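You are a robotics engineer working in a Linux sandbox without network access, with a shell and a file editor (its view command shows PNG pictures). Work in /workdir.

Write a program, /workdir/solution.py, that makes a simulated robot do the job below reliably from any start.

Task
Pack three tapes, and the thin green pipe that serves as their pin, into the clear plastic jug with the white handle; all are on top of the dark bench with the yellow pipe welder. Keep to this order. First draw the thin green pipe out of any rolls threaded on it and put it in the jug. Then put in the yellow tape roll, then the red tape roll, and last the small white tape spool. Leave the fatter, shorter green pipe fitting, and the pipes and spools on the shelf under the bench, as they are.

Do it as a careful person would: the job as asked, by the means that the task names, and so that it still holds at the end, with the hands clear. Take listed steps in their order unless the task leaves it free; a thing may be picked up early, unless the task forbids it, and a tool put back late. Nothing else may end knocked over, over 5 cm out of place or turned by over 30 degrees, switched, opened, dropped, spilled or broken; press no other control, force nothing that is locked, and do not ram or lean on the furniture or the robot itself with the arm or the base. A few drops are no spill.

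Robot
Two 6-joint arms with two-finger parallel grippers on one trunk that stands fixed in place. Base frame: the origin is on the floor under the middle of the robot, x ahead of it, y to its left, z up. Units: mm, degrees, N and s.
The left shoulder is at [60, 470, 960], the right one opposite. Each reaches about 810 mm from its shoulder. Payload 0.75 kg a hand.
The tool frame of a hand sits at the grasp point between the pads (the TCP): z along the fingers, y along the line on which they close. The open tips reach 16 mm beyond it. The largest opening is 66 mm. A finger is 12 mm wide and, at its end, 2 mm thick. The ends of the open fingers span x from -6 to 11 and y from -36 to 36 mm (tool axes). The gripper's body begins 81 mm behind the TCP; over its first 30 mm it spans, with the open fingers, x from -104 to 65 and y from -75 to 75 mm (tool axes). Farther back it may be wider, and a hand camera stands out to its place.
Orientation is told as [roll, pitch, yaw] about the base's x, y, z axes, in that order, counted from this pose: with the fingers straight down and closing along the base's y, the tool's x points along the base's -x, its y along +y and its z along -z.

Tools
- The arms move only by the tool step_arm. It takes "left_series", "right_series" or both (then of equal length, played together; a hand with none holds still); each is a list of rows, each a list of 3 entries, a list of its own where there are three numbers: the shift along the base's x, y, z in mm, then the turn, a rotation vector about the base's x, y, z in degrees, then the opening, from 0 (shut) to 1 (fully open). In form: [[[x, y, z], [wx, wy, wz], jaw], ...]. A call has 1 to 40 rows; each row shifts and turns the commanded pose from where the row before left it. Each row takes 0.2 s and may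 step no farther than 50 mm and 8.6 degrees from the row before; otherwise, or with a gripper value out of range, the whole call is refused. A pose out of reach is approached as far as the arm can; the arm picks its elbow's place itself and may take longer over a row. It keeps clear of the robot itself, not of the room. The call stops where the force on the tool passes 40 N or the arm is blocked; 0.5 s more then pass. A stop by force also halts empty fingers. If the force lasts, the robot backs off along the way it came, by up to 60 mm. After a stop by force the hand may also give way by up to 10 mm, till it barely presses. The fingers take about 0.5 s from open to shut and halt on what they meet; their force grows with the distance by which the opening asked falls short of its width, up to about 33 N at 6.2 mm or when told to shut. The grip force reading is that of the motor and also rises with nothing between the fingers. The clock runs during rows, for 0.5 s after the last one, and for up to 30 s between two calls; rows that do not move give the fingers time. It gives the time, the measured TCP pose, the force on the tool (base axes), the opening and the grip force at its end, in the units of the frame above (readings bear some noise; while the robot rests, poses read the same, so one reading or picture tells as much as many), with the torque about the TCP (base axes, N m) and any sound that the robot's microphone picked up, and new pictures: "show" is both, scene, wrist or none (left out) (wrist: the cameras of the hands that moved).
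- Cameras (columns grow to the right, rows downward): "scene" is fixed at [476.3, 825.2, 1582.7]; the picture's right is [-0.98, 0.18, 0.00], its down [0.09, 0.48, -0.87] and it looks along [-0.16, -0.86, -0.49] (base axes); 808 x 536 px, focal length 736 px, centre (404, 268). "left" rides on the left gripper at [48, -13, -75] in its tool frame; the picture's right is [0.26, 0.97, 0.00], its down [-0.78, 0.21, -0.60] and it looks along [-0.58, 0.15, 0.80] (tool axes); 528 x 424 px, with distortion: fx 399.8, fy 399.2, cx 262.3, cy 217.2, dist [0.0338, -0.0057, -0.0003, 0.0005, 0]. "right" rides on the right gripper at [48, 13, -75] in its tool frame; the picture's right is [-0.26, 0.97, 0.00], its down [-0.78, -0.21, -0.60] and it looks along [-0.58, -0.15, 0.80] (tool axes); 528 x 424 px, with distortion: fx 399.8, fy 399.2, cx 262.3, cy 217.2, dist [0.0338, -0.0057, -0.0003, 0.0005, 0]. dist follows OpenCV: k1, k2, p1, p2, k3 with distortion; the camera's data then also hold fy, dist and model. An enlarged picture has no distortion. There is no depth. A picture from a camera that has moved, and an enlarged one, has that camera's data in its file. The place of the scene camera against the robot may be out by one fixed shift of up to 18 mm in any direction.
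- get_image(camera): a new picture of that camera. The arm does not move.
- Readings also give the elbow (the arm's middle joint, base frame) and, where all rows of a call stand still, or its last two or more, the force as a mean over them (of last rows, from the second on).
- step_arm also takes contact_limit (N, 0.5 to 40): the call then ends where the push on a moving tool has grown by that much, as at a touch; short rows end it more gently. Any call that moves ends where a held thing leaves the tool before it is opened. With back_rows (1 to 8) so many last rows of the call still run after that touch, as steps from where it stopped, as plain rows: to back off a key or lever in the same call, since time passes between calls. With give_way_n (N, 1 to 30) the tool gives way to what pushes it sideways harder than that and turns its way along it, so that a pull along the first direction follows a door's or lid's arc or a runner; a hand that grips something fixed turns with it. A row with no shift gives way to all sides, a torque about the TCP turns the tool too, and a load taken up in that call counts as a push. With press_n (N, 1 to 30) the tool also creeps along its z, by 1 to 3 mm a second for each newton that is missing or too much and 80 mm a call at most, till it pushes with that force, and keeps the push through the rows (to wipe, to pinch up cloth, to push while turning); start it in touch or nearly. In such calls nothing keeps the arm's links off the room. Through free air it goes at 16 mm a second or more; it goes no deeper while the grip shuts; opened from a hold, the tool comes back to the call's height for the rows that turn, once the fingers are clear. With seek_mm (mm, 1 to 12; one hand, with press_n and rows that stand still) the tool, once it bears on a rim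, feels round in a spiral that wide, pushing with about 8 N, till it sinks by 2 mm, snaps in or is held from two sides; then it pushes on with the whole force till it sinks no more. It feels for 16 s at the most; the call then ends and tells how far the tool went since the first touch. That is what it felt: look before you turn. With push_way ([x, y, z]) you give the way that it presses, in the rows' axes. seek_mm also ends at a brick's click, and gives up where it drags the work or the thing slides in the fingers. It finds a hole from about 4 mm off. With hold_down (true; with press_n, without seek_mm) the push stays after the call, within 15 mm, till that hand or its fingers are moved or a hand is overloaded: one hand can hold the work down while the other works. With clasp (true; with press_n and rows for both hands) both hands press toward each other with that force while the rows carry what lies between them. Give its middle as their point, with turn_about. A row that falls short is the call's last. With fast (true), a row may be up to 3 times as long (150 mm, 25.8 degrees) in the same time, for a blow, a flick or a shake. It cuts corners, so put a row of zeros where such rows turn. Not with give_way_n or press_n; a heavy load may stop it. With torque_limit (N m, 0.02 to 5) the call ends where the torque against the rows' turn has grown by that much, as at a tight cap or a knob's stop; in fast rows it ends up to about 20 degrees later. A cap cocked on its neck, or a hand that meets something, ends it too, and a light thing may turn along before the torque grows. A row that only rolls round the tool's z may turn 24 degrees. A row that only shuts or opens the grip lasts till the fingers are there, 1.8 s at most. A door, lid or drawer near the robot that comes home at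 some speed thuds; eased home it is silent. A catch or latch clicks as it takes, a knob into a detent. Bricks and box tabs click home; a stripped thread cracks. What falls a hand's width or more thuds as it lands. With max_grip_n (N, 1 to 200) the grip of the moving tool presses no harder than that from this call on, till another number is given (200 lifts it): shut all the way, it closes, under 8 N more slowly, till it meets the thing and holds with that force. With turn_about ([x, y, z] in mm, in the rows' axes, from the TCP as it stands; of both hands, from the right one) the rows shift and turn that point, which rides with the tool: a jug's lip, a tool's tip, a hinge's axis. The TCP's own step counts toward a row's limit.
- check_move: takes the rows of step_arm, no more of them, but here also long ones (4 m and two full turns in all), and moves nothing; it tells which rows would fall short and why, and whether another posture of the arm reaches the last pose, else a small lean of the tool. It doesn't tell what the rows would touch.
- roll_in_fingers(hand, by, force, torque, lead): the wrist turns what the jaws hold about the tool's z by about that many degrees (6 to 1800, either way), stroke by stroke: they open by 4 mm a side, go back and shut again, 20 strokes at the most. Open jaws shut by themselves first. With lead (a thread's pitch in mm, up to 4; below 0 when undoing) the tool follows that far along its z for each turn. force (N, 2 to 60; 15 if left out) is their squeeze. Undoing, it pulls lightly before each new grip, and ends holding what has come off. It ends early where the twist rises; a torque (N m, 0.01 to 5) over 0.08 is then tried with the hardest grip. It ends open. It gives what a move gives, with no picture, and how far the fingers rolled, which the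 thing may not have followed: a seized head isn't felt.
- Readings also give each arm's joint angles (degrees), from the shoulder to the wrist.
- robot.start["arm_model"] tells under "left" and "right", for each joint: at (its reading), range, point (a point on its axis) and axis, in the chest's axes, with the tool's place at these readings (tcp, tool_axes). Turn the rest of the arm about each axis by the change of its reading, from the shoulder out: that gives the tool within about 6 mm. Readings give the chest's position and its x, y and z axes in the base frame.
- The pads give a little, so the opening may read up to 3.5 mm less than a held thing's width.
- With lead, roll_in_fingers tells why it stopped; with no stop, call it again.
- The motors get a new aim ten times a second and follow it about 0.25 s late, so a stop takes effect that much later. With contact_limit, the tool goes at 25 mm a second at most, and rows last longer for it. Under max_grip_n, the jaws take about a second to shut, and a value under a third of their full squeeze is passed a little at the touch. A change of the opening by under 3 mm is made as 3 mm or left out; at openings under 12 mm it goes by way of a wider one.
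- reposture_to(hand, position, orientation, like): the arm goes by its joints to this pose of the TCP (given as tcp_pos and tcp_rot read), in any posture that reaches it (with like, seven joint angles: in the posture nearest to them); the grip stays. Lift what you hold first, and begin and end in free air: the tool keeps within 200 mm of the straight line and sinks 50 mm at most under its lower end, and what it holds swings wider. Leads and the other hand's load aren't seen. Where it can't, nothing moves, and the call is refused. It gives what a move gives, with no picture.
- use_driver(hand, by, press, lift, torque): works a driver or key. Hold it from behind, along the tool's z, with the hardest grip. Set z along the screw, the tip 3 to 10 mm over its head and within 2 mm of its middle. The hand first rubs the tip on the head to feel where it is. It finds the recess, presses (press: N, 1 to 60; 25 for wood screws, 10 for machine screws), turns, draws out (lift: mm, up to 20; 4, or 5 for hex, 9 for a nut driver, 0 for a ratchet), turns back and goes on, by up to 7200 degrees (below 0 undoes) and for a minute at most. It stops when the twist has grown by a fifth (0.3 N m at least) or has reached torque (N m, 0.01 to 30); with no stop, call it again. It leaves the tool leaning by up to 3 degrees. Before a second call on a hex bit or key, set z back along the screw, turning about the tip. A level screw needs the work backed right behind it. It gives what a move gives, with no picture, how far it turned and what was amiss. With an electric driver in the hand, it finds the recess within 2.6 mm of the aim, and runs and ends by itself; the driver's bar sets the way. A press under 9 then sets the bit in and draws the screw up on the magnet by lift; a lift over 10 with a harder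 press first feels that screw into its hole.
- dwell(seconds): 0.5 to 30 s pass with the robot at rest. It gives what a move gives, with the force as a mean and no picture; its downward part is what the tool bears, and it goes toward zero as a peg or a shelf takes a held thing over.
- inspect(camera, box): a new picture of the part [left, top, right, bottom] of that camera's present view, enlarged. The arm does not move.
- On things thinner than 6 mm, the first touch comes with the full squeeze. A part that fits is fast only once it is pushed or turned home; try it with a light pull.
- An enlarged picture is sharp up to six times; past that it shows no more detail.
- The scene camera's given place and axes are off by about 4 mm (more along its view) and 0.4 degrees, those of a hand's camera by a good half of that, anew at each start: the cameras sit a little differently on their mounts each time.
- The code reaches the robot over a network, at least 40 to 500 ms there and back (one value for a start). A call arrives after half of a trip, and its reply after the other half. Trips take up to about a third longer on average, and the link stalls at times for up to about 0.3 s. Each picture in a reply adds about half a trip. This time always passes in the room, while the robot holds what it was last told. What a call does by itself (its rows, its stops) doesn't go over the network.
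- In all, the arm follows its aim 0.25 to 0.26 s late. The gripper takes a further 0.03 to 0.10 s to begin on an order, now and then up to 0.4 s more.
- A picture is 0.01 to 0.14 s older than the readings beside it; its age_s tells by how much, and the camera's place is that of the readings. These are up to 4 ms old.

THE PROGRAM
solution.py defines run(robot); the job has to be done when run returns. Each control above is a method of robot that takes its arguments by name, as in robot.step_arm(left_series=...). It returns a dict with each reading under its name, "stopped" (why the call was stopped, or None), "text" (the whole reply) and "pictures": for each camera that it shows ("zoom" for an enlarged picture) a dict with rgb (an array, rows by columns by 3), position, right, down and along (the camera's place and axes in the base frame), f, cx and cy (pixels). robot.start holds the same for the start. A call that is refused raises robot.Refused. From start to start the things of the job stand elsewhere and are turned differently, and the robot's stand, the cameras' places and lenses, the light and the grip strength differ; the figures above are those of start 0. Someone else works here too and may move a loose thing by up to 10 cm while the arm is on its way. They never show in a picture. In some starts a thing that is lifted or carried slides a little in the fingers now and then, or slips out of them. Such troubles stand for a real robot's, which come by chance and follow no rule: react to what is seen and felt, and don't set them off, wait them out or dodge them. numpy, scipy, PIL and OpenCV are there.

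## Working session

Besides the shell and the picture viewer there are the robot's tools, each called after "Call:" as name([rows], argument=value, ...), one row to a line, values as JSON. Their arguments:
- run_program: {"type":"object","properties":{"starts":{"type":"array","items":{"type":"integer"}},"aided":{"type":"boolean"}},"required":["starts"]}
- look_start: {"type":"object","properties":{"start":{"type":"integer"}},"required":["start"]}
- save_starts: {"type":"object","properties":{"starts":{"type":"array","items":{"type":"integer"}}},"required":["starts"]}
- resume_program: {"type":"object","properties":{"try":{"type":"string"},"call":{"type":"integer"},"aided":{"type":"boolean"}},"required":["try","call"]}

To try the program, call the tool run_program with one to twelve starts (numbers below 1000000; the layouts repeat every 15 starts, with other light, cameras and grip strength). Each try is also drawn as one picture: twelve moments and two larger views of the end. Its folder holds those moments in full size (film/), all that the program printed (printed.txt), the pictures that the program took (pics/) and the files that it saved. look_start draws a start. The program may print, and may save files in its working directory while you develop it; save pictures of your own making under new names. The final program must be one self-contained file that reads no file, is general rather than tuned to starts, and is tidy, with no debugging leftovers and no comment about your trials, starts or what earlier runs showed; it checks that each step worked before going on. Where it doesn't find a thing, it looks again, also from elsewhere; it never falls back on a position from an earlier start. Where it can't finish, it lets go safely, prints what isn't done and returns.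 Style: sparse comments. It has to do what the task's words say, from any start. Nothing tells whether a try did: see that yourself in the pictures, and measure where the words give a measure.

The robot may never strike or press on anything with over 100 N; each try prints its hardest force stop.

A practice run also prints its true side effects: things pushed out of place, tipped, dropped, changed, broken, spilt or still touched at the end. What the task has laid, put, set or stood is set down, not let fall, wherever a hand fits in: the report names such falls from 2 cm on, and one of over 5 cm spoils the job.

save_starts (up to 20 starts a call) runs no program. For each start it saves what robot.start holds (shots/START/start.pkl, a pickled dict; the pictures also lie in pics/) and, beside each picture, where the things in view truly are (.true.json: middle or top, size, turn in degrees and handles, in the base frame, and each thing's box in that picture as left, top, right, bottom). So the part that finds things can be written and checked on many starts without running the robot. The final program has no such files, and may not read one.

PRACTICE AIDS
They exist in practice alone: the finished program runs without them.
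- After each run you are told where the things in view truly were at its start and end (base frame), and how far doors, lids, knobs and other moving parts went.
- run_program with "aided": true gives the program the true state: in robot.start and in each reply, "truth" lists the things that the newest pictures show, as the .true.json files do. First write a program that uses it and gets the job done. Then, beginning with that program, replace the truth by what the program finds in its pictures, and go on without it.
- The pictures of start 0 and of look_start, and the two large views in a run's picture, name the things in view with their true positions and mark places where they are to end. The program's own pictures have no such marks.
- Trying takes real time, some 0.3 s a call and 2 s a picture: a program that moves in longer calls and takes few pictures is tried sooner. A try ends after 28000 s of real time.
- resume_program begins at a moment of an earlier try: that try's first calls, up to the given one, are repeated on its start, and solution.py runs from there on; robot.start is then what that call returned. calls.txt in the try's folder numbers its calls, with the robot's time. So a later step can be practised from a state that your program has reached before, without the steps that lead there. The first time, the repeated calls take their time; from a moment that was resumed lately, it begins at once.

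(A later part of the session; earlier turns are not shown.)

View /workdir/runs/027_start308/film.png

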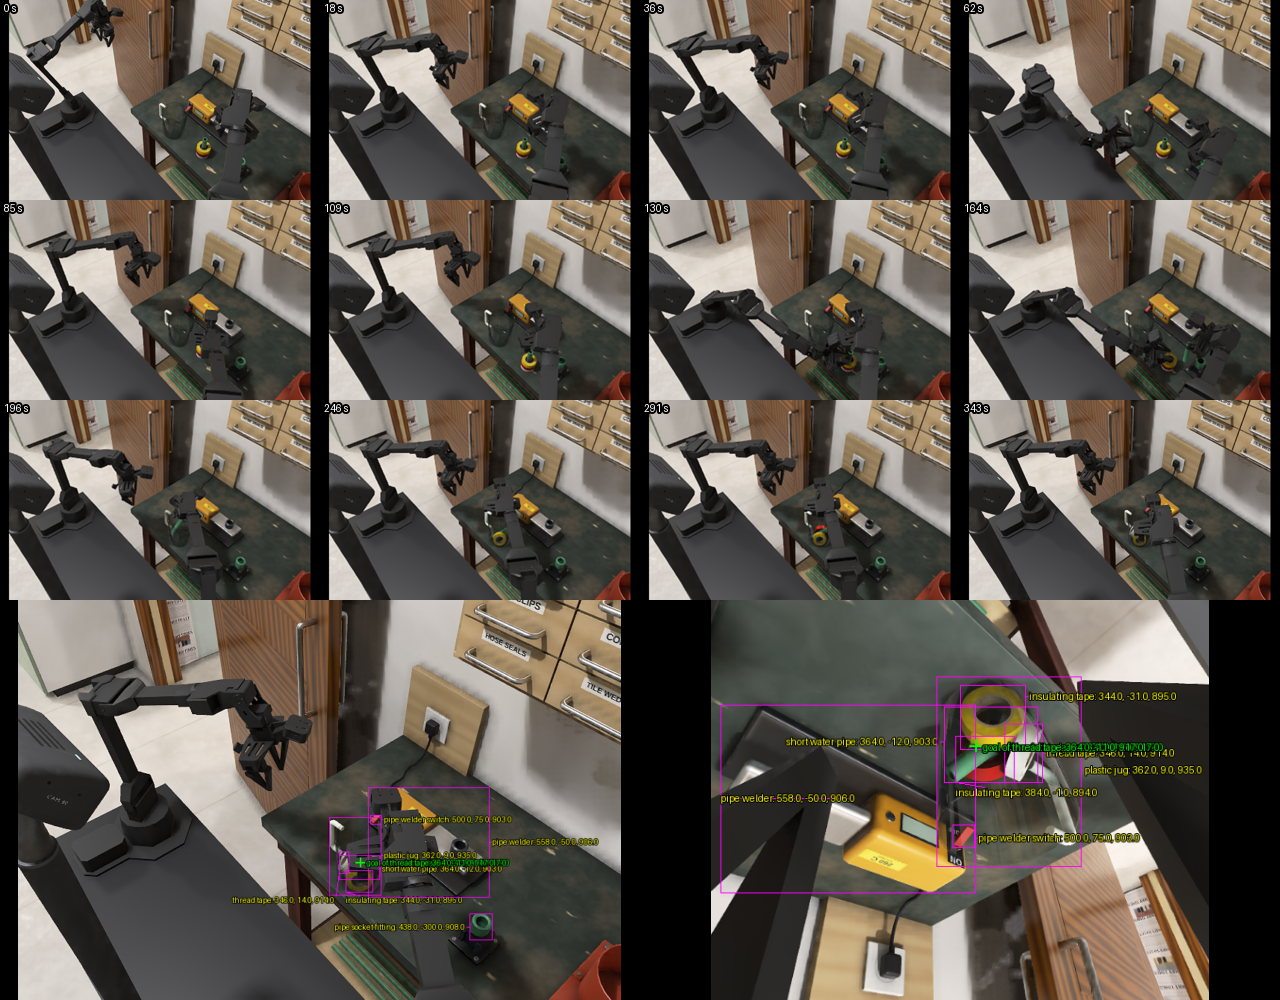

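```bash
cd /workdir && awk '/^pack yellow/,/^pack white/' runs/027_start307/log.txt | cut -c1-230
```

```text
pack yellow
packer yellow
 => packer right
make_room right (([ 507.7 -152.7  917.3] R(30,10)) ([ 478.3  120.4 1073.8] R(56,61)) ([ 478.9  121.1 1041.1] R(56,59))) [476.  153.2 935. ]
watch left [476.  153.2 935. ] 0 (([ 507.7 -152.7  917.3] R(30,10)) ([ 478.3  120.4 1073.8] R(56,61)) ([ 478.9  121.1 1041.1] R(56,59)) ([ 507.7 -152.7 1007.3] R(30,10)))
pick right yellow <lambda>
approach right (yellow) <lambda> ()
travel right [ 501.6 -156.2  968.8] R(30,10) jaw=38
    69 r 98.4 9 [  65.8 -152.1  -85.9] -> [ 508.1  -10.8 1035.9] [-16.7 -32.9  71.2] F [21. 23.  5.] w 37.7 
check right
    70 get_image {'camera': 'left'} 
     saw j475,153,935/0 lost fp b860 err [-0.1  4.4 -0.5 -0.1  1.1  2.6]
    71 r 100.5 5 [  2.4 -88.7 -22.8] -> [ 512.3 -100.8 1017.5] [ -3.1 -20.4  44.1] F [22. 18.  5.] w 37.7 
check right
    72 get_image {'camera': 'left'} 
     saw j475,153,935/0 lost fp b860 err [-0.1  4.4 -0.6 -0.1  1.1  2.6]
    73 r 102.5 5 [ -9.6 -52.9 -38.8] -> [ 498.9 -156.7  981.1] [  0.  -10.2  30.6] F [23. 17.  5.] w 37.7 
    74 r 103.3 1 [  3.6   2.5 -34.2] -> [ 501.5 -155.1  971.2] [  0.4 -10.8  30.3] F [3. 3. 8.] w 37.7 
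settle right [ 501.6 -156.2  968.8] R(30,10) 6 2
check right
    75 get_image {'camera': 'left'} 
     saw j474,153,935/0 lost fp b860 err [-0.2  4.4 -0.6 -0.1  1.1  2.6]
    76 get_image {'camera': 'right'} 
     saw y494,-133,905/0 lost fp b860 err [-1.9  0.3  1.5 -0.3  0.2 -0.5]
settle right [ 505.3 -155.1  941.5] R(30,10) 2.5 3
    77 r 105.6 4 [  4.9  -0.9 -31.3] -> [ 505.6 -155.8  938.7] [  0.3 -10.2  30. ] F [3. 2. 7.] w 37.7 
    78 get_image {'camera': 'right'} 
     saw y494,-133,905/0 lost fp b860 err [-1.9  0.5  1.4 -0.4  0.2 -0.5]
    79 r 107.1 2 [  2.8   0.8 -11.5] -> [ 508.7 -155.2  927.1] [  0.6 -10.6  30.4] F [3. 2. 7.] w 37.7 
settle right [ 508.1 -153.5  917.8] R(30,10) 2 2
    80 r 108.1 2 [  1.    0.9 -10.7] -> [ 510.5 -154.7  916. ] [  0.4 -10.6  30.5] F [4. 3. 7.] w 37.7 
 => approach None
    81 r 109.3 2 [0. 0. 0.] -> [ 510.7 -155.1  915.7] [  0.2 -10.7  30.6] F [4. 3. 8.] w 13.6 
settle right [ 508.9 -154.5  947.1] R(30,10) 8 2
    82 r 110.8 4 [ 5.1  3.6 56.1] -> [ 514.6 -152.3  943. ] [  0.2 -10.9  30.5] F [ -2.  -1. -10.] w 13.6 
put_in_jug right yellow
    83 get_image {'camera': 'right'} 
     saw y498,-131,932/0* lost fp b860 err [-1.9  0.5  1.4 -0.4  0.2 -0.5] y[ 0.8 24.6 11.1]/9
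make_room right (([ 478.2  119.2 1071.1] R(56,60)) ([ 478.3  119.4 1041.6] R(56,59))) [475.  152.8 935.4]
watch left [475.  152.8 935.4] 0 (([ 478.2  119.2 1071.1] R(56,60)) ([ 478.3  119.4 1041.6] R(56,59)))
travel right [ 478.2  119.2 1071.1] R(56,60)
    84 r 114.8 13 [-39.2 170.8 161.9] -> [ 481.5   22.3 1096.2] [  1.2 -46.2  49.8] F [ 1.  2. -6.] w 13.6 
    85 r 117.2 9 [ -3.5  92.5 -33.3] -> [ 473.9  111.4 1088.9] [ -0.6 -61.4  57.2] F [-18. -24.  -8.] w 13.6 
    86 r 118.0 1 [  6.2   6.9 -18.7] -> [ 479.2  118.4 1070.2] [ -0.6 -61.   57.2] F [-17. -25.  -8.] w 13.6 
settle right [ 478.2  119.2 1071.1] R(56,60) 6 2
    87 get_image {'camera': 'left'} 
     saw j474,152,935/0 lost fp b860 err [-0.   4.2 -0.4 -0.1  1.1  2.6]
    88 get_image {'camera': 'right'} 
     saw y461,140,1064/50* lost fp b860 err [-1.9  0.6  0.7 -0.2  0.5 -0.2] y[ 0.7 24.2 12.8]/9
settle right [ 478.1  119.4 1071.1] R(56,60) 3 2
    89 r 120.1 3 [ -0.5  -1.4 -39.2] -> [ 479.1  118.  1031.2] [ -0.5 -59.6  57. ] F [ 6. 10.  6.] w 13.6 
settle right [ 478.2  119.6 1041.6] R(56,59) 4 1
    90 r 120.9 1 [ 2.5  2.9 19.5] -> [ 481.   120.6 1048.4] [ -0.7 -61.4  57.3] F [-16. -24.  -7.] w 13.6 
let_go right 23.6
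    91 r 123.4 2 [0. 0. 0.] -> [ 481.   120.7 1050.1] [ -0.8 -61.5  57.3] F [0. 1. 0.] w 23.5 
    92 r 124.4 2 [0. 0. 0.] -> [ 481.1  120.7 1050.1] [ -0.8 -61.5  57.3] F [ 1. -0.  2.] w 23.5 
settle right [ 479.2  121.4 1085.9] R(56,63) 15 2
    93 r 125.8 4 [-2.5 -3.4 60.4] -> [ 482.7  120.5 1095.6] [ -1.8 -64.3  57.8] F [-10. -15. -10.] w 23.5 
settle right [ 480.8  121.  1121.3] R(55,68) 15 2
    94 r 127.0 3 [-0.5 -0.9 15. ] -> [ 484.9  122.7 1095.3] [ -1.6 -66.9  57.3] F [20. 26.  4.] w 23.5 
    95 r 128.2 3 [-2.1 -2.2 35.4] -> [ 482.9  122.3 1127.8] [ -3.  -69.8  59. ] F [ 5.  8. -5.] w 23.5 
    96 r 129.4 2 [0. 0. 0.] -> [ 482.6  122.2 1130.2] [ -2.7 -70.   58.7] F [-1. -2. -4.] w 13.3 
SETBACK in put_in_jug the yellow one has stayed on a finger
recover True
put_in_jug right yellow
    97 get_image {'camera': 'right'} 
     saw y465,144,1125/59* lost fpy b860 err [-1.9  0.6  0.7 -0.1  0.5 -0.1] y[ 1.7 23.8 19.2]/5
make_room right (([ 473.9  114.6 1076.8] R(56,59)) ([ 473.9  114.6 1041.6] R(56,59))) [474.8 153.  935.4]
watch left [474.8 153.  935.4] 0 (([ 473.9  114.6 1076.8] R(56,59)) ([ 473.9  114.6 1041.6] R(56,59)))
travel right [ 473.9  114.6 1076.8] R(56,59)
    98 r 131.4 3 [ -4.4  -4.7 -89.3] -> [ 474.7  112.3 1067.5] [ -1.  -59.8  57.2] F [ 0. -0.  0.] w 13.3 
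settle right [ 473.9  114.6 1076.8] R(56,59) 6 2
    99 r 132.2 1 [ 2.1  3.4 18.4] -> [ 472.8  114.7 1091.3] [  0.  -61.6  57. ] F [-20. -26.  -4.] w 13.3 
    100 r 133.3 2 [  2.   -1.9 -25.1] -> [ 474.8  113.1 1073.3] [ -1.  -59.9  57.3] F [0. 1. 5.] w 13.3 
    101 get_image {'camera': 'left'} 
     saw j474,153,935/0 lost fpy b860 err [ 0.   4.2 -0.4 -0.1  1.1  2.6]
    102 get_image {'camera': 'right'} 
     saw y461,139,1062/54* lost fpy b860 err [-1.9  0.4  0.8 -0.1  0.5 -0.2] y[ 2.5 23.8 19.9]/4
settle right [ 473.9  114.8 1076.9] R(56,59) 3 2
    103 r 135.0 1 [ 1.9  2.6 12.6] -> [ 476.3  115.4 1078.2] [ -0.3 -60.8  56.8] F [-20. -25.  -2.] w 12.9 
    104 r 136.4 3 [ -3.6  -5.4 -22.2] -> [ 475.9  113.2 1028.1] [ -0.6 -59.2  57.1] F [ 9. 14.  0.] w 12.9 
settle right [ 473.9  114.8 1041.6] R(56,59) 4 1
    105 r 137.4 2 [ 1.   2.6 22.7] -> [ 478.9  114.3 1044.7] [ -1.5 -60.8  57.5] F [4. 6. 1.] w 12.9 
let_go right 23.3
    106 r 138.6 2 [0. 0. 0.] -> [ 478.5  114.7 1049.3] [ -1.  -61.4  57.1] F [-1. -2. -8.] w 23.1 
    107 r 139.6 2 [0. 0. 0.] -> [ 478.4  115.  1050.4] [ -1.  -61.5  57.1] F [-0. -1. -8.] w 23.1 
settle right [ 476.6  115.6 1086.2] R(55,61) 15 2
    108 r 141.0 4 [2.1 3.  9.8] -> [ 477.8  114.1 1090.2] [ -1.5 -61.9  57.7] F [-18. -27.  -9.] w 23.1 
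settle right [ 476.   114.4 1115.9] R(55,64) 15 2
    109 r 142.2 3 [-3.1 -4.4 50.2] -> [ 478.3  116.4 1109.7] [ -1.3 -64.4  57.6] F [-2. -3. -9.] w 23.1 
    110 r 143.4 2 [0. 0. 0.] -> [ 478.4  116.3 1111.1] [ -1.4 -64.6  57.7] F [-1. -2. -6.] w 0.0 
    111 r 144.8 2 [0. 0. 0.] -> [ 478.9  116.5 1112.9] [ -1.4 -65.2  57.7] F [3. 3. 2.] w 66.0 stopped in row 2 (right hand): the force on the tool passed its limit at 40 N (the readings are from after the stop); the commanded pos
SETBACK in put_in_jug stopped in row 2 (right hand): the force on the tool passed its limit at 40 N (the readings are from after the stop); the commanded pose is now the measured one
recover True
find jug
watch left [474.9 153.1 935.5] 0
    112 get_image {'camera': 'left'} 
     saw j474,153,935/0 lost fpy b860 err [ 0.   4.2 -0.4 -0.1  1.1  2.6]
find yellow
watch left [ 466.4  141.4 1033.3] 0
travel left [ 326.7  254.3 1162.2] R(-38,23) jaw=66
    113 l 146.6 3 [  2.6 -16.1  45.2] -> [ 326.2  250.5 1163.3] [  1.5 -24.7 -42. ] F [ 3.  1. -6.] w 66.0 
settle left [ 326.7  254.3 1162.2] R(-38,23) 6 2
    114 get_image {'camera': 'left'} 
     saw j474,152,935/0 y462,161,869/0* lost fpy b860 err [ 0.4  4.2 -0.8 -0.4  1.4  2.3]
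watch left [462.6 162.  869.4] 30
travel left [ 267.3  187.4 1069.8] R(-7,14) jaw=66
    115 l 150.2 9 [ -58.7  -68.8 -112.6] -> [ 265.   183.3 1064.5] [  1.4 -14.7 -10.6] F [1. 1. 5.] w 66.0 
settle left [ 267.3  187.4 1069.8] R(-7,14) 6 2
    116 get_image {'camera': 'left'} 
     saw j473,147,935/0 y461,156,869/0 lost fp b860 err [-0.9  3.8 -1.5 -0.6  1.5  2.5]
pack red
packer red
 => packer right
make_room right (([ 503.5 -156.4  899.7] R(30,9)) ([ 476.4  115.1 1074.3] R(56,59)) ([ 476.4  115.1 1041.8] R(56,59))) [473.5 147.2 935.7]
watch left [473.5 147.2 935.7] 0 (([ 503.5 -156.4  899.7] R(30,9)) ([ 476.4  115.1 1074.3] R(56,59)) ([ 476.4  115.1 1041.8] R(56,59)) ([ 503.5 -156.4  989.7] R(30,9)))
travel left [ 318.3  268.4 1136.1] R(-37,14) jaw=66
    117 l 153.4 9 [54.9 84.5 91.5] -> [ 322.   263.8 1142.4] [  0.7 -15.2 -39.6] F [ 1. -2. -8.] w 66.0 
settle left [ 318.3  268.4 1136.1] R(-37,14) 6 2
    118 l 154.2 1 [ -5.    2.5 -12.7] -> [ 318.2  268.1 1135.6] [  1.5 -13.8 -40.7] F [10. -8.  9.] w 66.0 
pick right red <lambda>
approach right (red) <lambda> ()
travel right [ 497.4 -159.9  951.2] R(30,9) jaw=38
    119 r 156.5 7 [  34.5 -114.7  -63.5] -> [ 514.     4.3 1037. ] [  1.8 -41.2  45.2] F [22. 23.  4.] w 37.7 
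check right
    120 get_image {'camera': 'left'} 
     saw j473,147,935/0 lost fp b860 err [-1.2  1.9 -0.7 -0.9  1.4  2.2]
    121 r 158.8 5 [ -0.6 -89.9 -30.7] -> [ 511.1  -87.7 1011. ] [  1.3 -23.8  37.2] F [22. 18.  6.] w 37.7 
check right
    122 get_image {'camera': 'left'} 
     saw j473,147,935/0 lost fp b860 err [-1.1  1.7 -0.6 -0.9  1.4  2.2]
    123 r 160.7 5 [-11.7 -70.9 -60.5] -> [ 497.5 -161.4  969. ] [  0.2 -10.   30.5] F [9. 6. 6.] w 37.7 
    124 r 161.5 1 [  0.9   1.7 -19.3] -> [ 498.9 -160.6  956.1] [  0.2 -10.8  30.5] F [3. 2. 6.] w 37.7 
settle right [ 497.4 -159.9  951.2] R(30,9) 6 2
    125 r 162.3 1 [-0.2  1.1 -6.3] -> [ 499.6 -159.9  950.1] [  0.2 -10.8  30.4] F [2. 2. 6.] w 37.7 
check right
    126 get_image {'camera': 'left'} 
     saw j473,147,935/0 lost fp b860 err [-1.   1.7 -0.6 -0.9  1.4  2.2]
    127 get_image {'camera': 'right'} 
     saw r494,-135,887/0 lost fp b860 err [-2.6 -0.6  1.2 -0.4  0.3 -0.5]
settle right [ 504.4 -156.7  923.3] R(30,9) 2.5 3
    128 r 164.3 3 [  6.9   3.3 -28.2] -> [ 505.1 -156.1  922.2] [  0.2 -10.3  30.5] F [2. 1. 6.] w 37.7 
    129 get_image {'camera': 'right'} 
     saw r494,-135,886/0 lost fp b860 err [-2.6 -0.5  1.4 -0.4  0.3 -0.5]
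    130 r 166.0 3 [  3.2   0.6 -13.4] -> [ 508.2 -154.2  909.2] [  0.2 -10.3  30.5] F [4. 4. 6.] w 37.7 
settle right [ 507.3 -155.   899.4] R(30,9) 2 2
    131 r 167.0 2 [  1.4  -0.5 -11.2] -> [ 510.1 -154.9  897.9] [  0.2 -10.3  30.4] F [3. 2. 6.] w 37.7 
 => approach None
    132 r 168.2 2 [0. 0. 0.] -> [ 510.1 -155.4  896.3] [  0.1 -10.3  29.9] F [4. 3. 8.] w 13.6 
settle right [ 507.6 -155.8  927.7] R(28,9) 8 2
    133 r 169.7 4 [ 5.9  4.2 56. ] -> [ 514.2 -152.9  923.6] [  0.2 -10.7  29.9] F [-1.  1. -9.] w 13.6 
put_in_jug right red
    134 get_image {'camera': 'right'} 
     saw r498,-133,914/0* lost fp b860 err [-2.6 -0.5  1.4 -0.4  0.3 -0.5] r[ 1.  24.7 10.5]/9
make_room right (([ 477.   114.8 1071.2] R(56,59)) ([ 477.   114.8 1041.8] R(56,59))) [473.3 147.6 935.6]
watch left [473.3 147.6 935.6] 0 (([ 477.   114.8 1071.2] R(56,59)) ([ 477.   114.8 1041.8] R(56,59)))
travel right [ 477.   114.8 1071.2] R(56,59)
    135 r 173.9 14 [-47.2 181.9 191.8] -> [ 476.4   34.8 1109.3] [  1.1 -50.1  51.3] F [15. 17.  4.] w 13.6 
    136 r 176.1 8 [  1.3  76.8 -46.4] -> [ 472.4  105.8 1087.6] [ -1.2 -60.4  57.5] F [-18. -24.  -8.] w 13.6 
    137 r 176.9 1 [  7.1   9.  -17.3] -> [ 478.9  114.9 1069.3] [ -0.8 -60.6  57.1] F [-17. -24.  -7.] w 13.6 
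settle right [ 477.   114.8 1071.2] R(56,59) 6 2
    138 get_image {'camera': 'left'} 
     saw j473,147,935/0 lost fp b860 err [-1.   1.6 -0.7 -0.9  1.4  2.2]
    139 get_image {'camera': 'right'} 
     saw lost fp b860 err [-2.4 -0.2  0.7 -0.2  0.6 -0.2] r[ 1.  24.7 10.5]/9
settle right [ 477.   114.8 1071.2] R(56,59) 3 2
    140 r 178.8 3 [ -2.5  -4.1 -13. ] -> [ 478.5  115.5 1032.6] [  0.1 -59.7  56.3] F [19. 27.  4.] w 13.6 
settle right [ 477.   114.8 1041.8] R(56,59) 4 1
    141 r 179.7 1 [ 2.   0.9 18.5] -> [ 479.5  116.1 1039.3] [ -0.6 -60.6  56.9] F [ 1.  2. -7.] w 13.6 
let_go right 23.6
    142 r 180.7 2 [0. 0. 0.] -> [ 479.8  116.5 1043.4] [ -0.7 -61.   57. ] F [-1. -2. -8.] w 23.8 
    143 r 181.7 2 [0. 0. 0.] -> [ 480.1  116.7 1044.1] [ -0.7 -61.1  57. ] F [-0.  0. -8.] w 23.8 
settle right [ 477.7  116.6 1079.8] R(56,60) 15 2
    144 r 183.1 4 [1.9 2.9 9.8] -> [ 479.8  117.7 1085.9] [ -1.2 -62.   57.7] F [-20. -28. -10.] w 23.8 
settle right [ 477.4  117.4 1111.5] R(56,65) 15 2
    145 r 184.6 3 [-3.4 -4.7 40.3] -> [ 480.9  117.9 1096.2] [ -1.1 -63.8  57.5] F [ -8. -11.  -5.] w 23.5 stopped in row 3 (right hand): the force on the tool passed its limit at 40 N (the readings are from after the stop); the c
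SETBACK in settle stopped in row 3 (right hand): the force on the tool passed its limit at 40 N (the readings are from after the stop); the commanded pose is now the measured one
SETBACK in put_in_jug stopped in row 3 (right hand): the force on the tool passed its limit at 40 N (the readings are from after the stop); the commanded pose is now the measured one
recover True
find jug
watch left [473.3 147.7 935.6] 0
    146 get_image {'camera': 'left'} 
     saw j473,147,935/0 lost fpr b860 err [-1.1  1.5 -0.8 -0.9  1.4  2.2]
find red
watch left [ 461.4  136.9 1033.9] 0
travel left [ 323.2  251.6 1162.7] R(-39,23) jaw=66
    147 l 186.1 2 [  5.8 -17.8  37.6] -> [ 323.7  250.8 1164.3] [  2.2 -24.2 -42.5] F [ 3. -1. -5.] w 66.0 
settle left [ 323.2  251.6 1162.7] R(-39,23) 6 2
    148 get_image {'camera': 'left'} 
     saw j473,147,935/0 lost fpr b860 err [-0.8  1.6 -1.  -1.1  1.6  2.1]
watch right [ 461.4  136.9 1033.9] 0
travel right [ 308.1  -94.9 1231.5] R(56,23) jaw=66
    149 r 189.2 8 [-59.  -59.9  81.4] -> [ 428.3   65.7 1160.3] [ -0.2 -52.1  57.7] F [ 6.  6. -4.] w 65.3 
    150 r 191.9 10 [-118.1 -160.    68.2] -> [ 309.4  -94.3 1244.9] [ -0.1 -25.1  57.4] F [5. 7. 1.] w 65.3 
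settle right [ 308.1  -94.9 1231.5] R(56,23) 6 2
    151 r 192.9 2 [  0.7   1.3 -14.2] -> [ 308.3  -94.3 1233.6] [ -0.2 -24.8  57. ] F [14. 20. 21.] w 65.3 
    152 get_image {'camera': 'right'} 
     saw j476,149,934/0 r487,173,912/81* lost fpr b860 err [-0.6  0.2  1.2 -0.1  0.8 -1.6]
watch right [487.2 173.4 912.9] 30
travel right [ 414.3  -43.4 1076.2] R(71,24) jaw=66
    153 r 196.6 10 [ 111.9   53.3 -176.6] -> [ 413.9  -49.4 1071.7] [  0.2 -24.   72.6] F [2. 3. 8.] w 65.3 
settle right [ 414.3  -43.4 1076.2] R(71,24) 6 2
    154 r 197.4 1 [ 0.9  9.9 11. ] -> [ 416.   -40.9 1077.3] [ -0.8 -25.4  73.4] F [-17. -18. -11.] w 65.3 
    155 get_image {'camera': 'right'} 
     saw r488,173,912/82* lost fp b860 err [-1.4  0.4  0.9 -0.3  0.8 -1.3]
pack white
```

View /workdir/runs/027_start307/film.png

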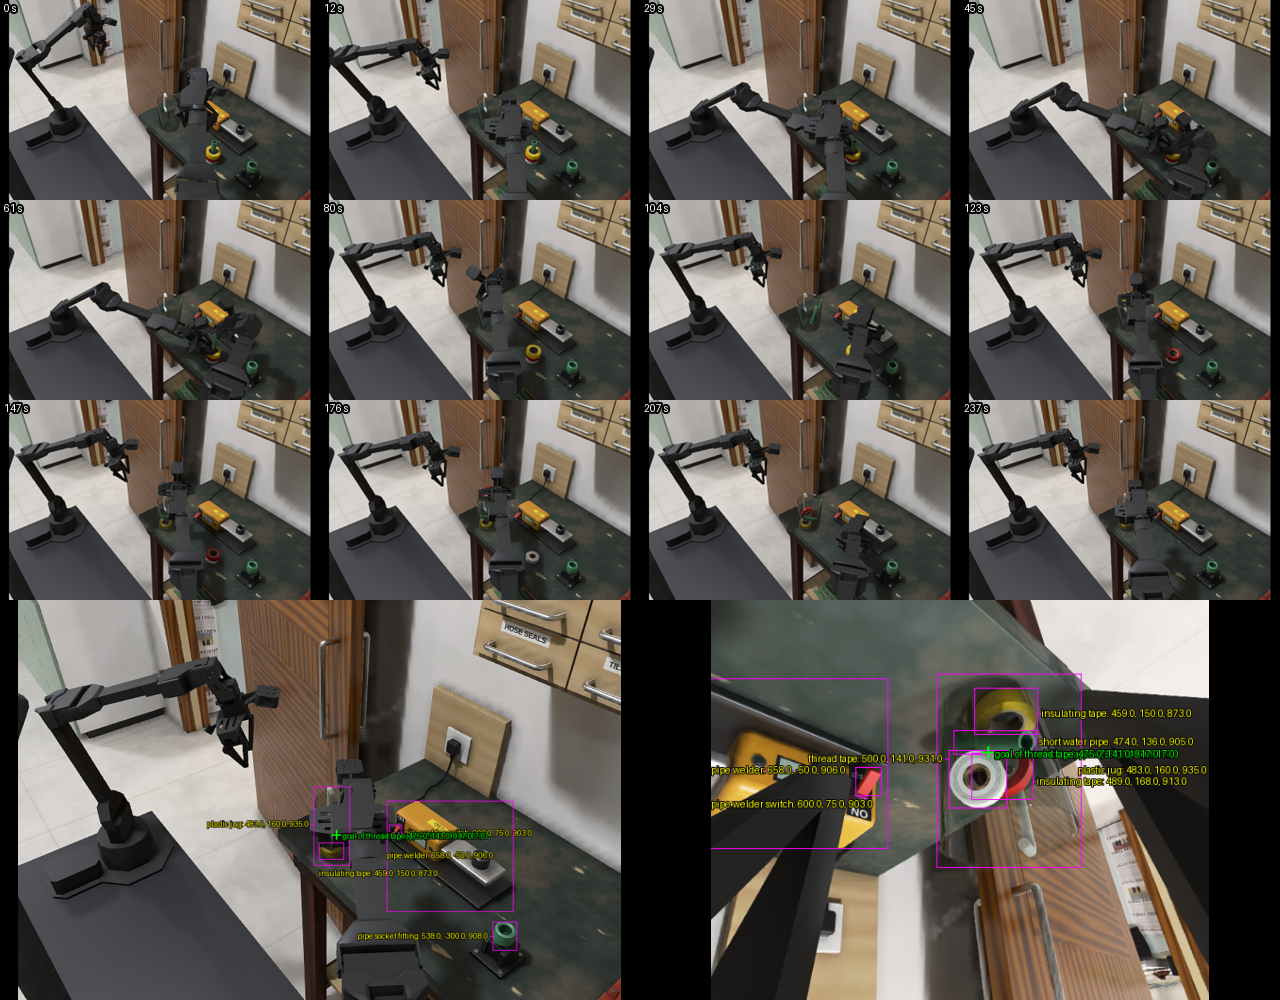

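Call:
run_program(starts=[312,313,314,315,316,317,318,319,320,321,322,323])

```text
start 312: the program ran to its end; ended at 212 s after 160 calls; force stops 0; side effects: none; picture: runs/028_start312/film.png
truly, at the start (base frame, mm): short water pipe middle [438.0, -140.0, 915.0], turned -90.0 degrees; plastic jug middle [427.0, 169.0, 935.0], turned -3.0 degrees; insulating tape middle [440.0, -140.0, 904.0], turned 90.0 degrees; insulating tape middle [440.0, -140.0, 885.0], turned 90.0 degrees; thread tape middle [438.0, -140.0, 868.0], turned 90.0 degrees; pipe socket fitting middle [488.0, -300.0, 908.0], turned -90.0 degrees
truly, at the end (base frame, mm): short water pipe middle [442.0, 158.0, 919.0], turned -115.0 degrees; plastic jug middle [426.0, 171.0, 935.0], turned -3.0 degrees; insulating tape middle [413.0, 185.0, 873.0], turned 59.0 degrees; insulating tape middle [398.0, 189.0, 892.0], turned 98.0 degrees; thread tape middle [408.0, 141.0, 890.0], turned 4.0 degrees; pipe welder switch middle [550.0, 75.0, 903.0], turned to -0.0 degrees (shut 0.0, open 50.0); pipe welder middle [608.0, -50.0, 906.0], turned -90.0 degrees; pipe socket fitting middle [488.0, -300.0, 908.0], turned -90.0 degrees
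truly, parts that move: pipe welder switch turns from 0 (shut) to 50 (open) degrees: -0 at the start, -0 to -0 on the way, -0 at the end; test pump lever turns from 0 (shut) to 26 (open) degrees: -0 at the start, -0 to -0 on the way, -0 at the end; cold stop cock turns from 0 (shut) to 90 (open) degrees: -0 at the start, -0 to -0 on the way, -0 at the end

start 313: the program ran to its end; ended at 302 s after 197 calls; force stops 0; side effects: none; picture: runs/028_start313/film.png
truly, at the start (base frame, mm): short water pipe middle [488.0, -140.0, 915.0], turned -90.0 degrees; plastic jug middle [479.0, -31.0, 935.0], turned 5.0 degrees; insulating tape middle [490.0, -140.0, 904.0], turned 90.0 degrees; insulating tape middle [490.0, -140.0, 885.0], turned 90.0 degrees; thread tape middle [488.0, -140.0, 868.0], turned 90.0 degrees; pipe socket fitting middle [538.0, -300.0, 908.0], turned -90.0 degrees
truly, at the end (base frame, mm): short water pipe middle [459.0, -33.0, 904.0], turned -99.0 degrees; plastic jug middle [481.0, -31.0, 935.0], turned 6.0 degrees; insulating tape middle [449.0, -6.0, 895.0], turned 24.0 degrees; insulating tape middle [485.0, -51.0, 894.0], turned 54.0 degrees; thread tape middle [481.0, -19.0, 929.0], turned 25.0 degrees; pipe socket fitting middle [538.0, -300.0, 908.0], turned -90.0 degrees; pipe welder switch middle [600.0, 75.0, 903.0], turned to -0.0 degrees (shut 0.0, open 50.0); pipe welder middle [658.0, -50.0, 906.0], turned -90.0 degrees; plumbing rag middle [462.0, -499.0, 869.0], its own corners [[461.0, -448.0, 861.0], [458.0, -454.0, 862.0], [437.0, -464.0, 861.0], [425.0, -457.0, 861.0]], 28% lying open
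truly, parts that move: pipe welder switch turns from 0 (shut) to 50 (open) degrees: -0 at the start, -0 to -0 on the way, -0 at the end; hose seals drawer slides from 0 (shut) to 179 (open) mm: 0 at the start, 0 to 0 on the way, 0 at the end

start 314: the program ran to its end; ended at 230 s after 181 calls; force stops 0; side effects: none; picture: runs/028_start314/film.png
truly, at the start (base frame, mm): short water pipe middle [489.0, -140.0, 915.0], turned -90.0 degrees; plastic jug middle [467.0, 50.0, 935.0], turned 81.0 degrees; insulating tape middle [490.0, -140.0, 904.0], turned 90.0 degrees; insulating tape middle [490.0, -140.0, 885.0], turned 90.0 degrees; thread tape middle [488.0, -140.0, 868.0], turned 90.0 degrees; pipe socket fitting middle [538.0, -300.0, 908.0], turned -90.0 degrees
truly, at the end (base frame, mm): short water pipe middle [457.0, 16.0, 908.0], turned -110.0 degrees; plastic jug middle [467.0, 51.0, 935.0], turned 81.0 degrees; insulating tape middle [446.0, 30.0, 873.0], turned 155.0 degrees; insulating tape middle [493.0, 41.0, 894.0], turned 109.0 degrees; thread tape middle [462.0, 53.0, 910.0], turned 73.0 degrees; pipe socket fitting middle [538.0, -300.0, 908.0], turned -90.0 degrees; pipe welder switch middle [600.0, 75.0, 903.0], turned to -0.0 degrees (shut 0.0, open 50.0); pipe welder middle [658.0, -50.0, 906.0], turned -90.0 degrees
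truly, parts that move: pipe welder switch turns from 0 (shut) to 50 (open) degrees: -0 at the start, -0 to -0 on the way, -0 at the end; hose seals drawer slides from 0 (shut) to 179 (open) mm: 0 at the start, 0 to 0 on the way, 0 at the end

start 315: the program ran to its end; ended at 286 s after 165 calls; force stops 0; side effects: none; picture: runs/028_start315/film.png
truly, at the start (base frame, mm): short water pipe middle [438.0, -190.0, 915.0], turned -90.0 degrees; plastic jug middle [447.0, 54.0, 935.0], turned -93.0 degrees; insulating tape middle [440.0, -190.0, 904.0], turned 90.0 degrees; insulating tape middle [440.0, -190.0, 885.0], turned 90.0 degrees; thread tape middle [438.0, -190.0, 868.0], turned 90.0 degrees; pipe socket fitting middle [488.0, -350.0, 908.0], turned -90.0 degrees
truly, at the end (base frame, mm): short water pipe middle [486.0, 61.0, 920.0], turned -95.0 degrees; plastic jug middle [446.0, 55.0, 935.0], turned -93.0 degrees; insulating tape middle [444.0, 75.0, 873.0], turned 173.0 degrees; insulating tape middle [453.0, 72.0, 908.0], turned 60.0 degrees; thread tape middle [418.0, 69.0, 909.0], turned 89.0 degrees; pipe welder switch middle [550.0, 25.0, 903.0], turned to -0.0 degrees (shut 0.0, open 50.0); pipe welder middle [608.0, -100.0, 906.0], turned -90.0 degrees; pipe socket fitting middle [488.0, -350.0, 908.0], turned -90.0 degrees
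truly, parts that move: pipe welder switch turns from 0 (shut) to 50 (open) degrees: -0 at the start, -0 to -0 on the way, -0 at the end; hose seals drawer slides from 0 (shut) to 179 (open) mm: 0 at the start, 0 to 0 on the way, 0 at the end

start 316: the program ran to its end; ended at 252 s after 179 calls; force stops 1, the hardest at 40 N; side effects: none; picture: runs/028_start316/film.png
truly, at the start (base frame, mm): short water pipe middle [388.0, -140.0, 915.0], turned -90.0 degrees; plastic jug middle [382.0, 140.0, 935.0], turned 48.0 degrees; insulating tape middle [390.0, -140.0, 904.0], turned 90.0 degrees; insulating tape middle [390.0, -140.0, 885.0], turned 90.0 degrees; thread tape middle [388.0, -140.0, 868.0], turned 90.0 degrees; pipe socket fitting middle [438.0, -300.0, 908.0], turned -90.0 degrees; pipe welder middle [558.0, -50.0, 906.0], turned -90.0 degrees; plumbing rag middle [362.0, -499.0, 869.0], its own corners [[361.0, -448.0, 861.0], [358.0, -454.0, 862.0], [337.0, -464.0, 861.0], [325.0, -457.0, 861.0]], 28% lying open; hose seals drawer middle [683.0, -100.0, 1400.0], slid to 0.0 (shut 0.0, open 179.0)
truly, at the end (base frame, mm): short water pipe middle [354.0, 101.0, 915.0], turned -117.0 degrees; plastic jug middle [379.0, 141.0, 935.0], turned 44.0 degrees; insulating tape middle [379.0, 125.0, 873.0], turned -111.0 degrees; insulating tape middle [358.0, 145.0, 892.0], turned 93.0 degrees; thread tape middle [359.0, 141.0, 910.0], turned 118.0 degrees; pipe welder switch middle [500.0, 75.0, 903.0], turned to -0.0 degrees (shut 0.0, open 50.0); pipe welder middle [558.0, -50.0, 906.0], turned -90.0 degrees; pipe socket fitting middle [438.0, -300.0, 908.0], turned -90.0 degrees
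truly, parts that move: hose seals drawer slides from 0 (shut) to 179 (open) mm: 0 at the start, 0 to 0 on the way, 0 at the end; pipe welder switch turns from 0 (shut) to 50 (open) degrees: -0 at the start, -0 to -0 on the way, -0 at the end

start 317: the program ran to its end; ended at 220 s after 166 calls; force stops 1, the hardest at 40 N; side effects: none; picture: runs/028_start317/film.png
truly, at the start (base frame, mm): short water pipe middle [438.0, -140.0, 915.0], turned -90.0 degrees; plastic jug middle [437.0, 53.0, 935.0], turned 156.0 degrees; insulating tape middle [440.0, -140.0, 904.0], turned 90.0 degrees; insulating tape middle [440.0, -140.0, 885.0], turned 90.0 degrees; thread tape middle [438.0, -140.0, 868.0], turned 90.0 degrees; pipe socket fitting middle [488.0, -300.0, 908.0], turned -90.0 degrees
truly, at the end (base frame, mm): short water pipe middle [450.0, 43.0, 904.0], turned -80.0 degrees; plastic jug middle [439.0, 54.0, 935.0], turned 156.0 degrees; insulating tape middle [459.0, 63.0, 873.0], turned 142.0 degrees; insulating tape middle [484.0, 54.0, 915.0], turned 121.0 degrees; thread tape middle [431.0, 27.0, 890.0], turned 122.0 degrees; pipe socket fitting middle [488.0, -300.0, 908.0], turned -90.0 degrees; pipe welder switch middle [550.0, 75.0, 903.0], turned to -0.0 degrees (shut 0.0, open 50.0); pipe welder middle [608.0, -50.0, 906.0], turned -90.0 degrees
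truly, parts that move: pipe welder switch turns from 0 (shut) to 50 (open) degrees: -0 at the start, -0 to -0 on the way, -0 at the end; hose seals drawer slides from 0 (shut) to 179 (open) mm: 0 at the start, 0 to 0 on the way, 0 at the end

start 318: the program ran to its end; ended at 217 s after 159 calls; force stops 0; side effects: none; picture: runs/028_start318/film.png
truly, at the start (base frame, mm): short water pipe middle [438.0, -140.0, 915.0], turned -90.0 degrees; plastic jug middle [407.0, 80.0, 935.0], turned 82.0 degrees; insulating tape middle [440.0, -140.0, 904.0], turned 90.0 degrees; insulating tape middle [440.0, -140.0, 885.0], turned 90.0 degrees; thread tape middle [438.0, -140.0, 868.0], turned 90.0 degrees; pipe socket fitting middle [488.0, -300.0, 908.0], turned -90.0 degrees; plumbing rag middle [412.0, -499.0, 869.0], its own corners [[411.0, -448.0, 861.0], [408.0, -454.0, 862.0], [387.0, -464.0, 861.0], [375.0, -457.0, 861.0]], 28% lying open
truly, at the end (base frame, mm): short water pipe middle [401.0, 50.0, 906.0], turned -153.0 degrees; plastic jug middle [407.0, 80.0, 935.0], turned 82.0 degrees; insulating tape middle [395.0, 75.0, 894.0], turned 149.0 degrees; insulating tape middle [428.0, 78.0, 894.0], turned 125.0 degrees; thread tape middle [407.0, 82.0, 932.0], turned 119.0 degrees; pipe socket fitting middle [488.0, -300.0, 908.0], turned -90.0 degrees; pipe welder switch middle [550.0, 75.0, 903.0], turned to -0.0 degrees (shut 0.0, open 50.0); pipe welder middle [608.0, -50.0, 906.0], turned -90.0 degrees
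truly, parts that move: pipe welder switch turns from 0 (shut) to 50 (open) degrees: -0 at the start, -0 to -0 on the way, -0 at the end; hose seals drawer slides from 0 (shut) to 179 (open) mm: 0 at the start, 0 to 0 on the way, 0 at the end; tile wedges drawer slides from 0 (shut) to 179 (open) mm: 0 at the start, 0 to 0 on the way, 0 at the end; hot clips drawer slides from 0 (shut) to 179 (open) mm: 0 at the start, 0 to 0 on the way, 0 at the end

start 319: the program ran to its end; ended at 262 s after 195 calls; force stops 0; side effects: none; picture: runs/028_start319/film.png
truly, at the start (base frame, mm): short water pipe middle [438.0, -190.0, 915.0], turned -90.0 degrees; plastic jug middle [437.0, -55.0, 935.0], turned 94.0 degrees; insulating tape middle [440.0, -190.0, 904.0], turned 90.0 degrees; insulating tape middle [440.0, -190.0, 885.0], turned 90.0 degrees; thread tape middle [438.0, -190.0, 868.0], turned 90.0 degrees; pipe socket fitting middle [488.0, -350.0, 908.0], turned -90.0 degrees
truly, at the end (base frame, mm): short water pipe middle [430.0, -81.0, 912.0], turned -172.0 degrees; plastic jug middle [437.0, -56.0, 935.0], turned 94.0 degrees; insulating tape middle [456.0, -75.0, 873.0], turned 112.0 degrees; insulating tape middle [428.0, -47.0, 911.0], turned 8.0 degrees; thread tape middle [458.0, -77.0, 906.0], turned 73.0 degrees; pipe socket fitting middle [488.0, -350.0, 908.0], turned -90.0 degrees; pipe welder switch middle [550.0, 25.0, 903.0], turned to -0.0 degrees (shut 0.0, open 50.0); pipe welder middle [608.0, -100.0, 906.0], turned -90.0 degrees
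truly, parts that move: pipe welder switch turns from 0 (shut) to 50 (open) degrees: -0 at the start, -0 to -0 on the way, -0 at the end; hose seals drawer slides from 0 (shut) to 179 (open) mm: 0 at the start, 0 to 0 on the way, 0 at the end

start 320: the program ran to its end; ended at 265 s after 180 calls; force stops 0; side effects: none; picture: runs/028_start320/film.png
truly, at the start (base frame, mm): short water pipe middle [488.0, -140.0, 915.0], turned -90.0 degrees; plastic jug middle [461.0, 33.0, 935.0], turned 8.0 degrees; insulating tape middle [490.0, -140.0, 904.0], turned 90.0 degrees; insulating tape middle [490.0, -140.0, 885.0], turned 90.0 degrees; thread tape middle [488.0, -140.0, 868.0], turned 90.0 degrees; pipe socket fitting middle [538.0, -300.0, 908.0], turned -90.0 degrees
truly, at the end (base frame, mm): short water pipe middle [421.0, 33.0, 911.0], turned -105.0 degrees; plastic jug middle [462.0, 33.0, 935.0], turned 8.0 degrees; insulating tape middle [459.0, 36.0, 894.0], turned -165.0 degrees; insulating tape middle [458.0, 7.0, 894.0], turned -149.0 degrees; thread tape middle [462.0, 44.0, 931.0], turned 122.0 degrees; pipe socket fitting middle [538.0, -300.0, 908.0], turned -90.0 degrees; pipe welder switch middle [600.0, 75.0, 903.0], turned to -0.0 degrees (shut 0.0, open 50.0); pipe welder middle [658.0, -50.0, 906.0], turned -90.0 degrees
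truly, parts that move: pipe welder switch turns from 0 (shut) to 50 (open) degrees: -0 at the start, -0 to -0 on the way, -0 at the end

start 321: the program ran to its end; ended at 226 s after 171 calls; force stops 0; side effects: none; picture: runs/028_start321/film.png
truly, at the start (base frame, mm): short water pipe middle [338.0, -140.0, 915.0], turned -90.0 degrees; plastic jug middle [335.0, 30.0, 935.0], turned 144.0 degrees; insulating tape middle [340.0, -140.0, 904.0], turned 90.0 degrees; insulating tape middle [340.0, -140.0, 885.0], turned 90.0 degrees; thread tape middle [338.0, -140.0, 868.0], turned 90.0 degrees; pipe socket fitting middle [388.0, -300.0, 908.0], turned -90.0 degrees; pipe welder middle [508.0, -50.0, 906.0], turned -90.0 degrees; plumbing rag middle [312.0, -499.0, 869.0], its own corners [[311.0, -448.0, 861.0], [308.0, -454.0, 862.0], [287.0, -464.0, 861.0], [275.0, -457.0, 861.0]], 28% lying open; pipe welder switch middle [450.0, 75.0, 903.0], turned to -0.0 degrees (shut 0.0, open 50.0)
truly, at the end (base frame, mm): short water pipe middle [350.0, 19.0, 904.0], turned -110.0 degrees; plastic jug middle [335.0, 30.0, 935.0], turned 144.0 degrees; insulating tape middle [341.0, -10.0, 894.0], turned 160.0 degrees; insulating tape middle [356.0, 41.0, 894.0], turned 158.0 degrees; thread tape middle [379.0, 9.0, 917.0], turned 91.0 degrees; pipe socket fitting middle [388.0, -300.0, 908.0], turned -90.0 degrees; pipe welder middle [508.0, -50.0, 906.0], turned -90.0 degrees; pipe welder switch middle [450.0, 75.0, 903.0], turned to -0.0 degrees (shut 0.0, open 50.0); plumbing rag middle [312.0, -499.0, 869.0], its own corners [[311.0, -448.0, 861.0], [308.0, -454.0, 862.0], [287.0, -464.0, 861.0], [275.0, -457.0, 861.0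]], 28% lying open
truly, parts that move: pipe welder switch turns from 0 (shut) to 50 (open) degrees: -0 at the start, -0 to -0 on the way, -0 at the end; test pump lever turns from 0 (shut) to 26 (open) degrees: -0 at the start, -0 to -0 on the way, -0 at the end

start 322: the program ran to its end; ended at 309 s after 196 calls; force stops 1, the hardest at 40 N; side effects: none; picture: runs/028_start322/film.png
truly, at the start (base frame, mm): short water pipe middle [488.0, -140.0, 915.0], turned -90.0 degrees; plastic jug middle [483.0, 160.0, 935.0], turned 66.0 degrees; insulating tape middle [490.0, -140.0, 904.0], turned 90.0 degrees; insulating tape middle [490.0, -140.0, 885.0], turned 90.0 degrees; thread tape middle [488.0, -140.0, 868.0], turned 90.0 degrees; pipe socket fitting middle [538.0, -300.0, 908.0], turned -90.0 degrees
truly, at the end (base frame, mm): short water pipe middle [480.0, 144.0, 904.0], turned -140.0 degrees; plastic jug middle [481.0, 162.0, 935.0], turned 62.0 degrees; insulating tape middle [500.0, 148.0, 895.0], turned 98.0 degrees; insulating tape middle [458.0, 166.0, 930.0], turned 115.0 degrees; thread tape middle [448.0, 134.0, 929.0], turned 79.0 degrees; pipe welder switch middle [600.0, 75.0, 903.0], turned to -0.0 degrees (shut 0.0, open 50.0); pipe welder middle [658.0, -50.0, 906.0], turned -90.0 degrees; pipe socket fitting middle [538.0, -300.0, 908.0], turned -90.0 degrees
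truly, parts that move: pipe welder switch turns from 0 (shut) to 50 (open) degrees: -0 at the start, -0 to -0 on the way, -0 at the end; hose seals drawer slides from 0 (shut) to 179 (open) mm: 0 at the start, 0 to 0 on the way, 0 at the end

start 323: the program ran to its end; ended at 304 s after 186 calls; force stops 0; side effects: none; picture: runs/028_start323/film.png
truly, at the start (base frame, mm): short water pipe middle [389.0, -140.0, 915.0], turned -90.0 degrees; plastic jug middle [370.0, 59.0, 935.0], turned 95.0 degrees; insulating tape middle [390.0, -140.0, 904.0], turned 90.0 degrees; insulating tape middle [390.0, -140.0, 885.0], turned 90.0 degrees; thread tape middle [388.0, -140.0, 868.0], turned 90.0 degrees; pipe socket fitting middle [438.0, -300.0, 908.0], turned -90.0 degrees; plumbing rag middle [362.0, -498.0, 869.0], its own corners [[361.0, -448.0, 861.0], [358.0, -454.0, 862.0], [337.0, -464.0, 861.0], [326.0, -457.0, 861.0]], 28% lying open; pipe welder middle [558.0, -50.0, 906.0], turned -90.0 degrees
truly, at the end (base frame, mm): short water pipe middle [371.0, 38.0, 903.0], turned -128.0 degrees; plastic jug middle [371.0, 59.0, 935.0], turned 96.0 degrees; insulating tape middle [391.0, 30.0, 912.0], turned 74.0 degrees; insulating tape middle [394.0, 35.0, 934.0], turned 84.0 degrees; thread tape middle [364.0, 64.0, 955.0], turned 10.0 degrees; pipe socket fitting middle [438.0, -300.0, 908.0], turned -90.0 degrees; pipe welder switch middle [500.0, 75.0, 903.0], turned to -0.0 degrees (shut 0.0, open 50.0); pipe welder middle [558.0, -50.0, 906.0], turned -90.0 degrees
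truly, parts that move: pipe welder switch turns from 0 (shut) to 50 (open) degrees: -0 at the start, -0 to -0 on the way, -0 at the end; hose seals drawer slides from 0 (shut) to 179 (open) mm: 0 at the start, 0 to 0 on the way, 0 at the end; test pump lever turns from 0 (shut) to 26 (open) degrees: -0 at the start, -0 to -0 on the way, -0 at the end
```

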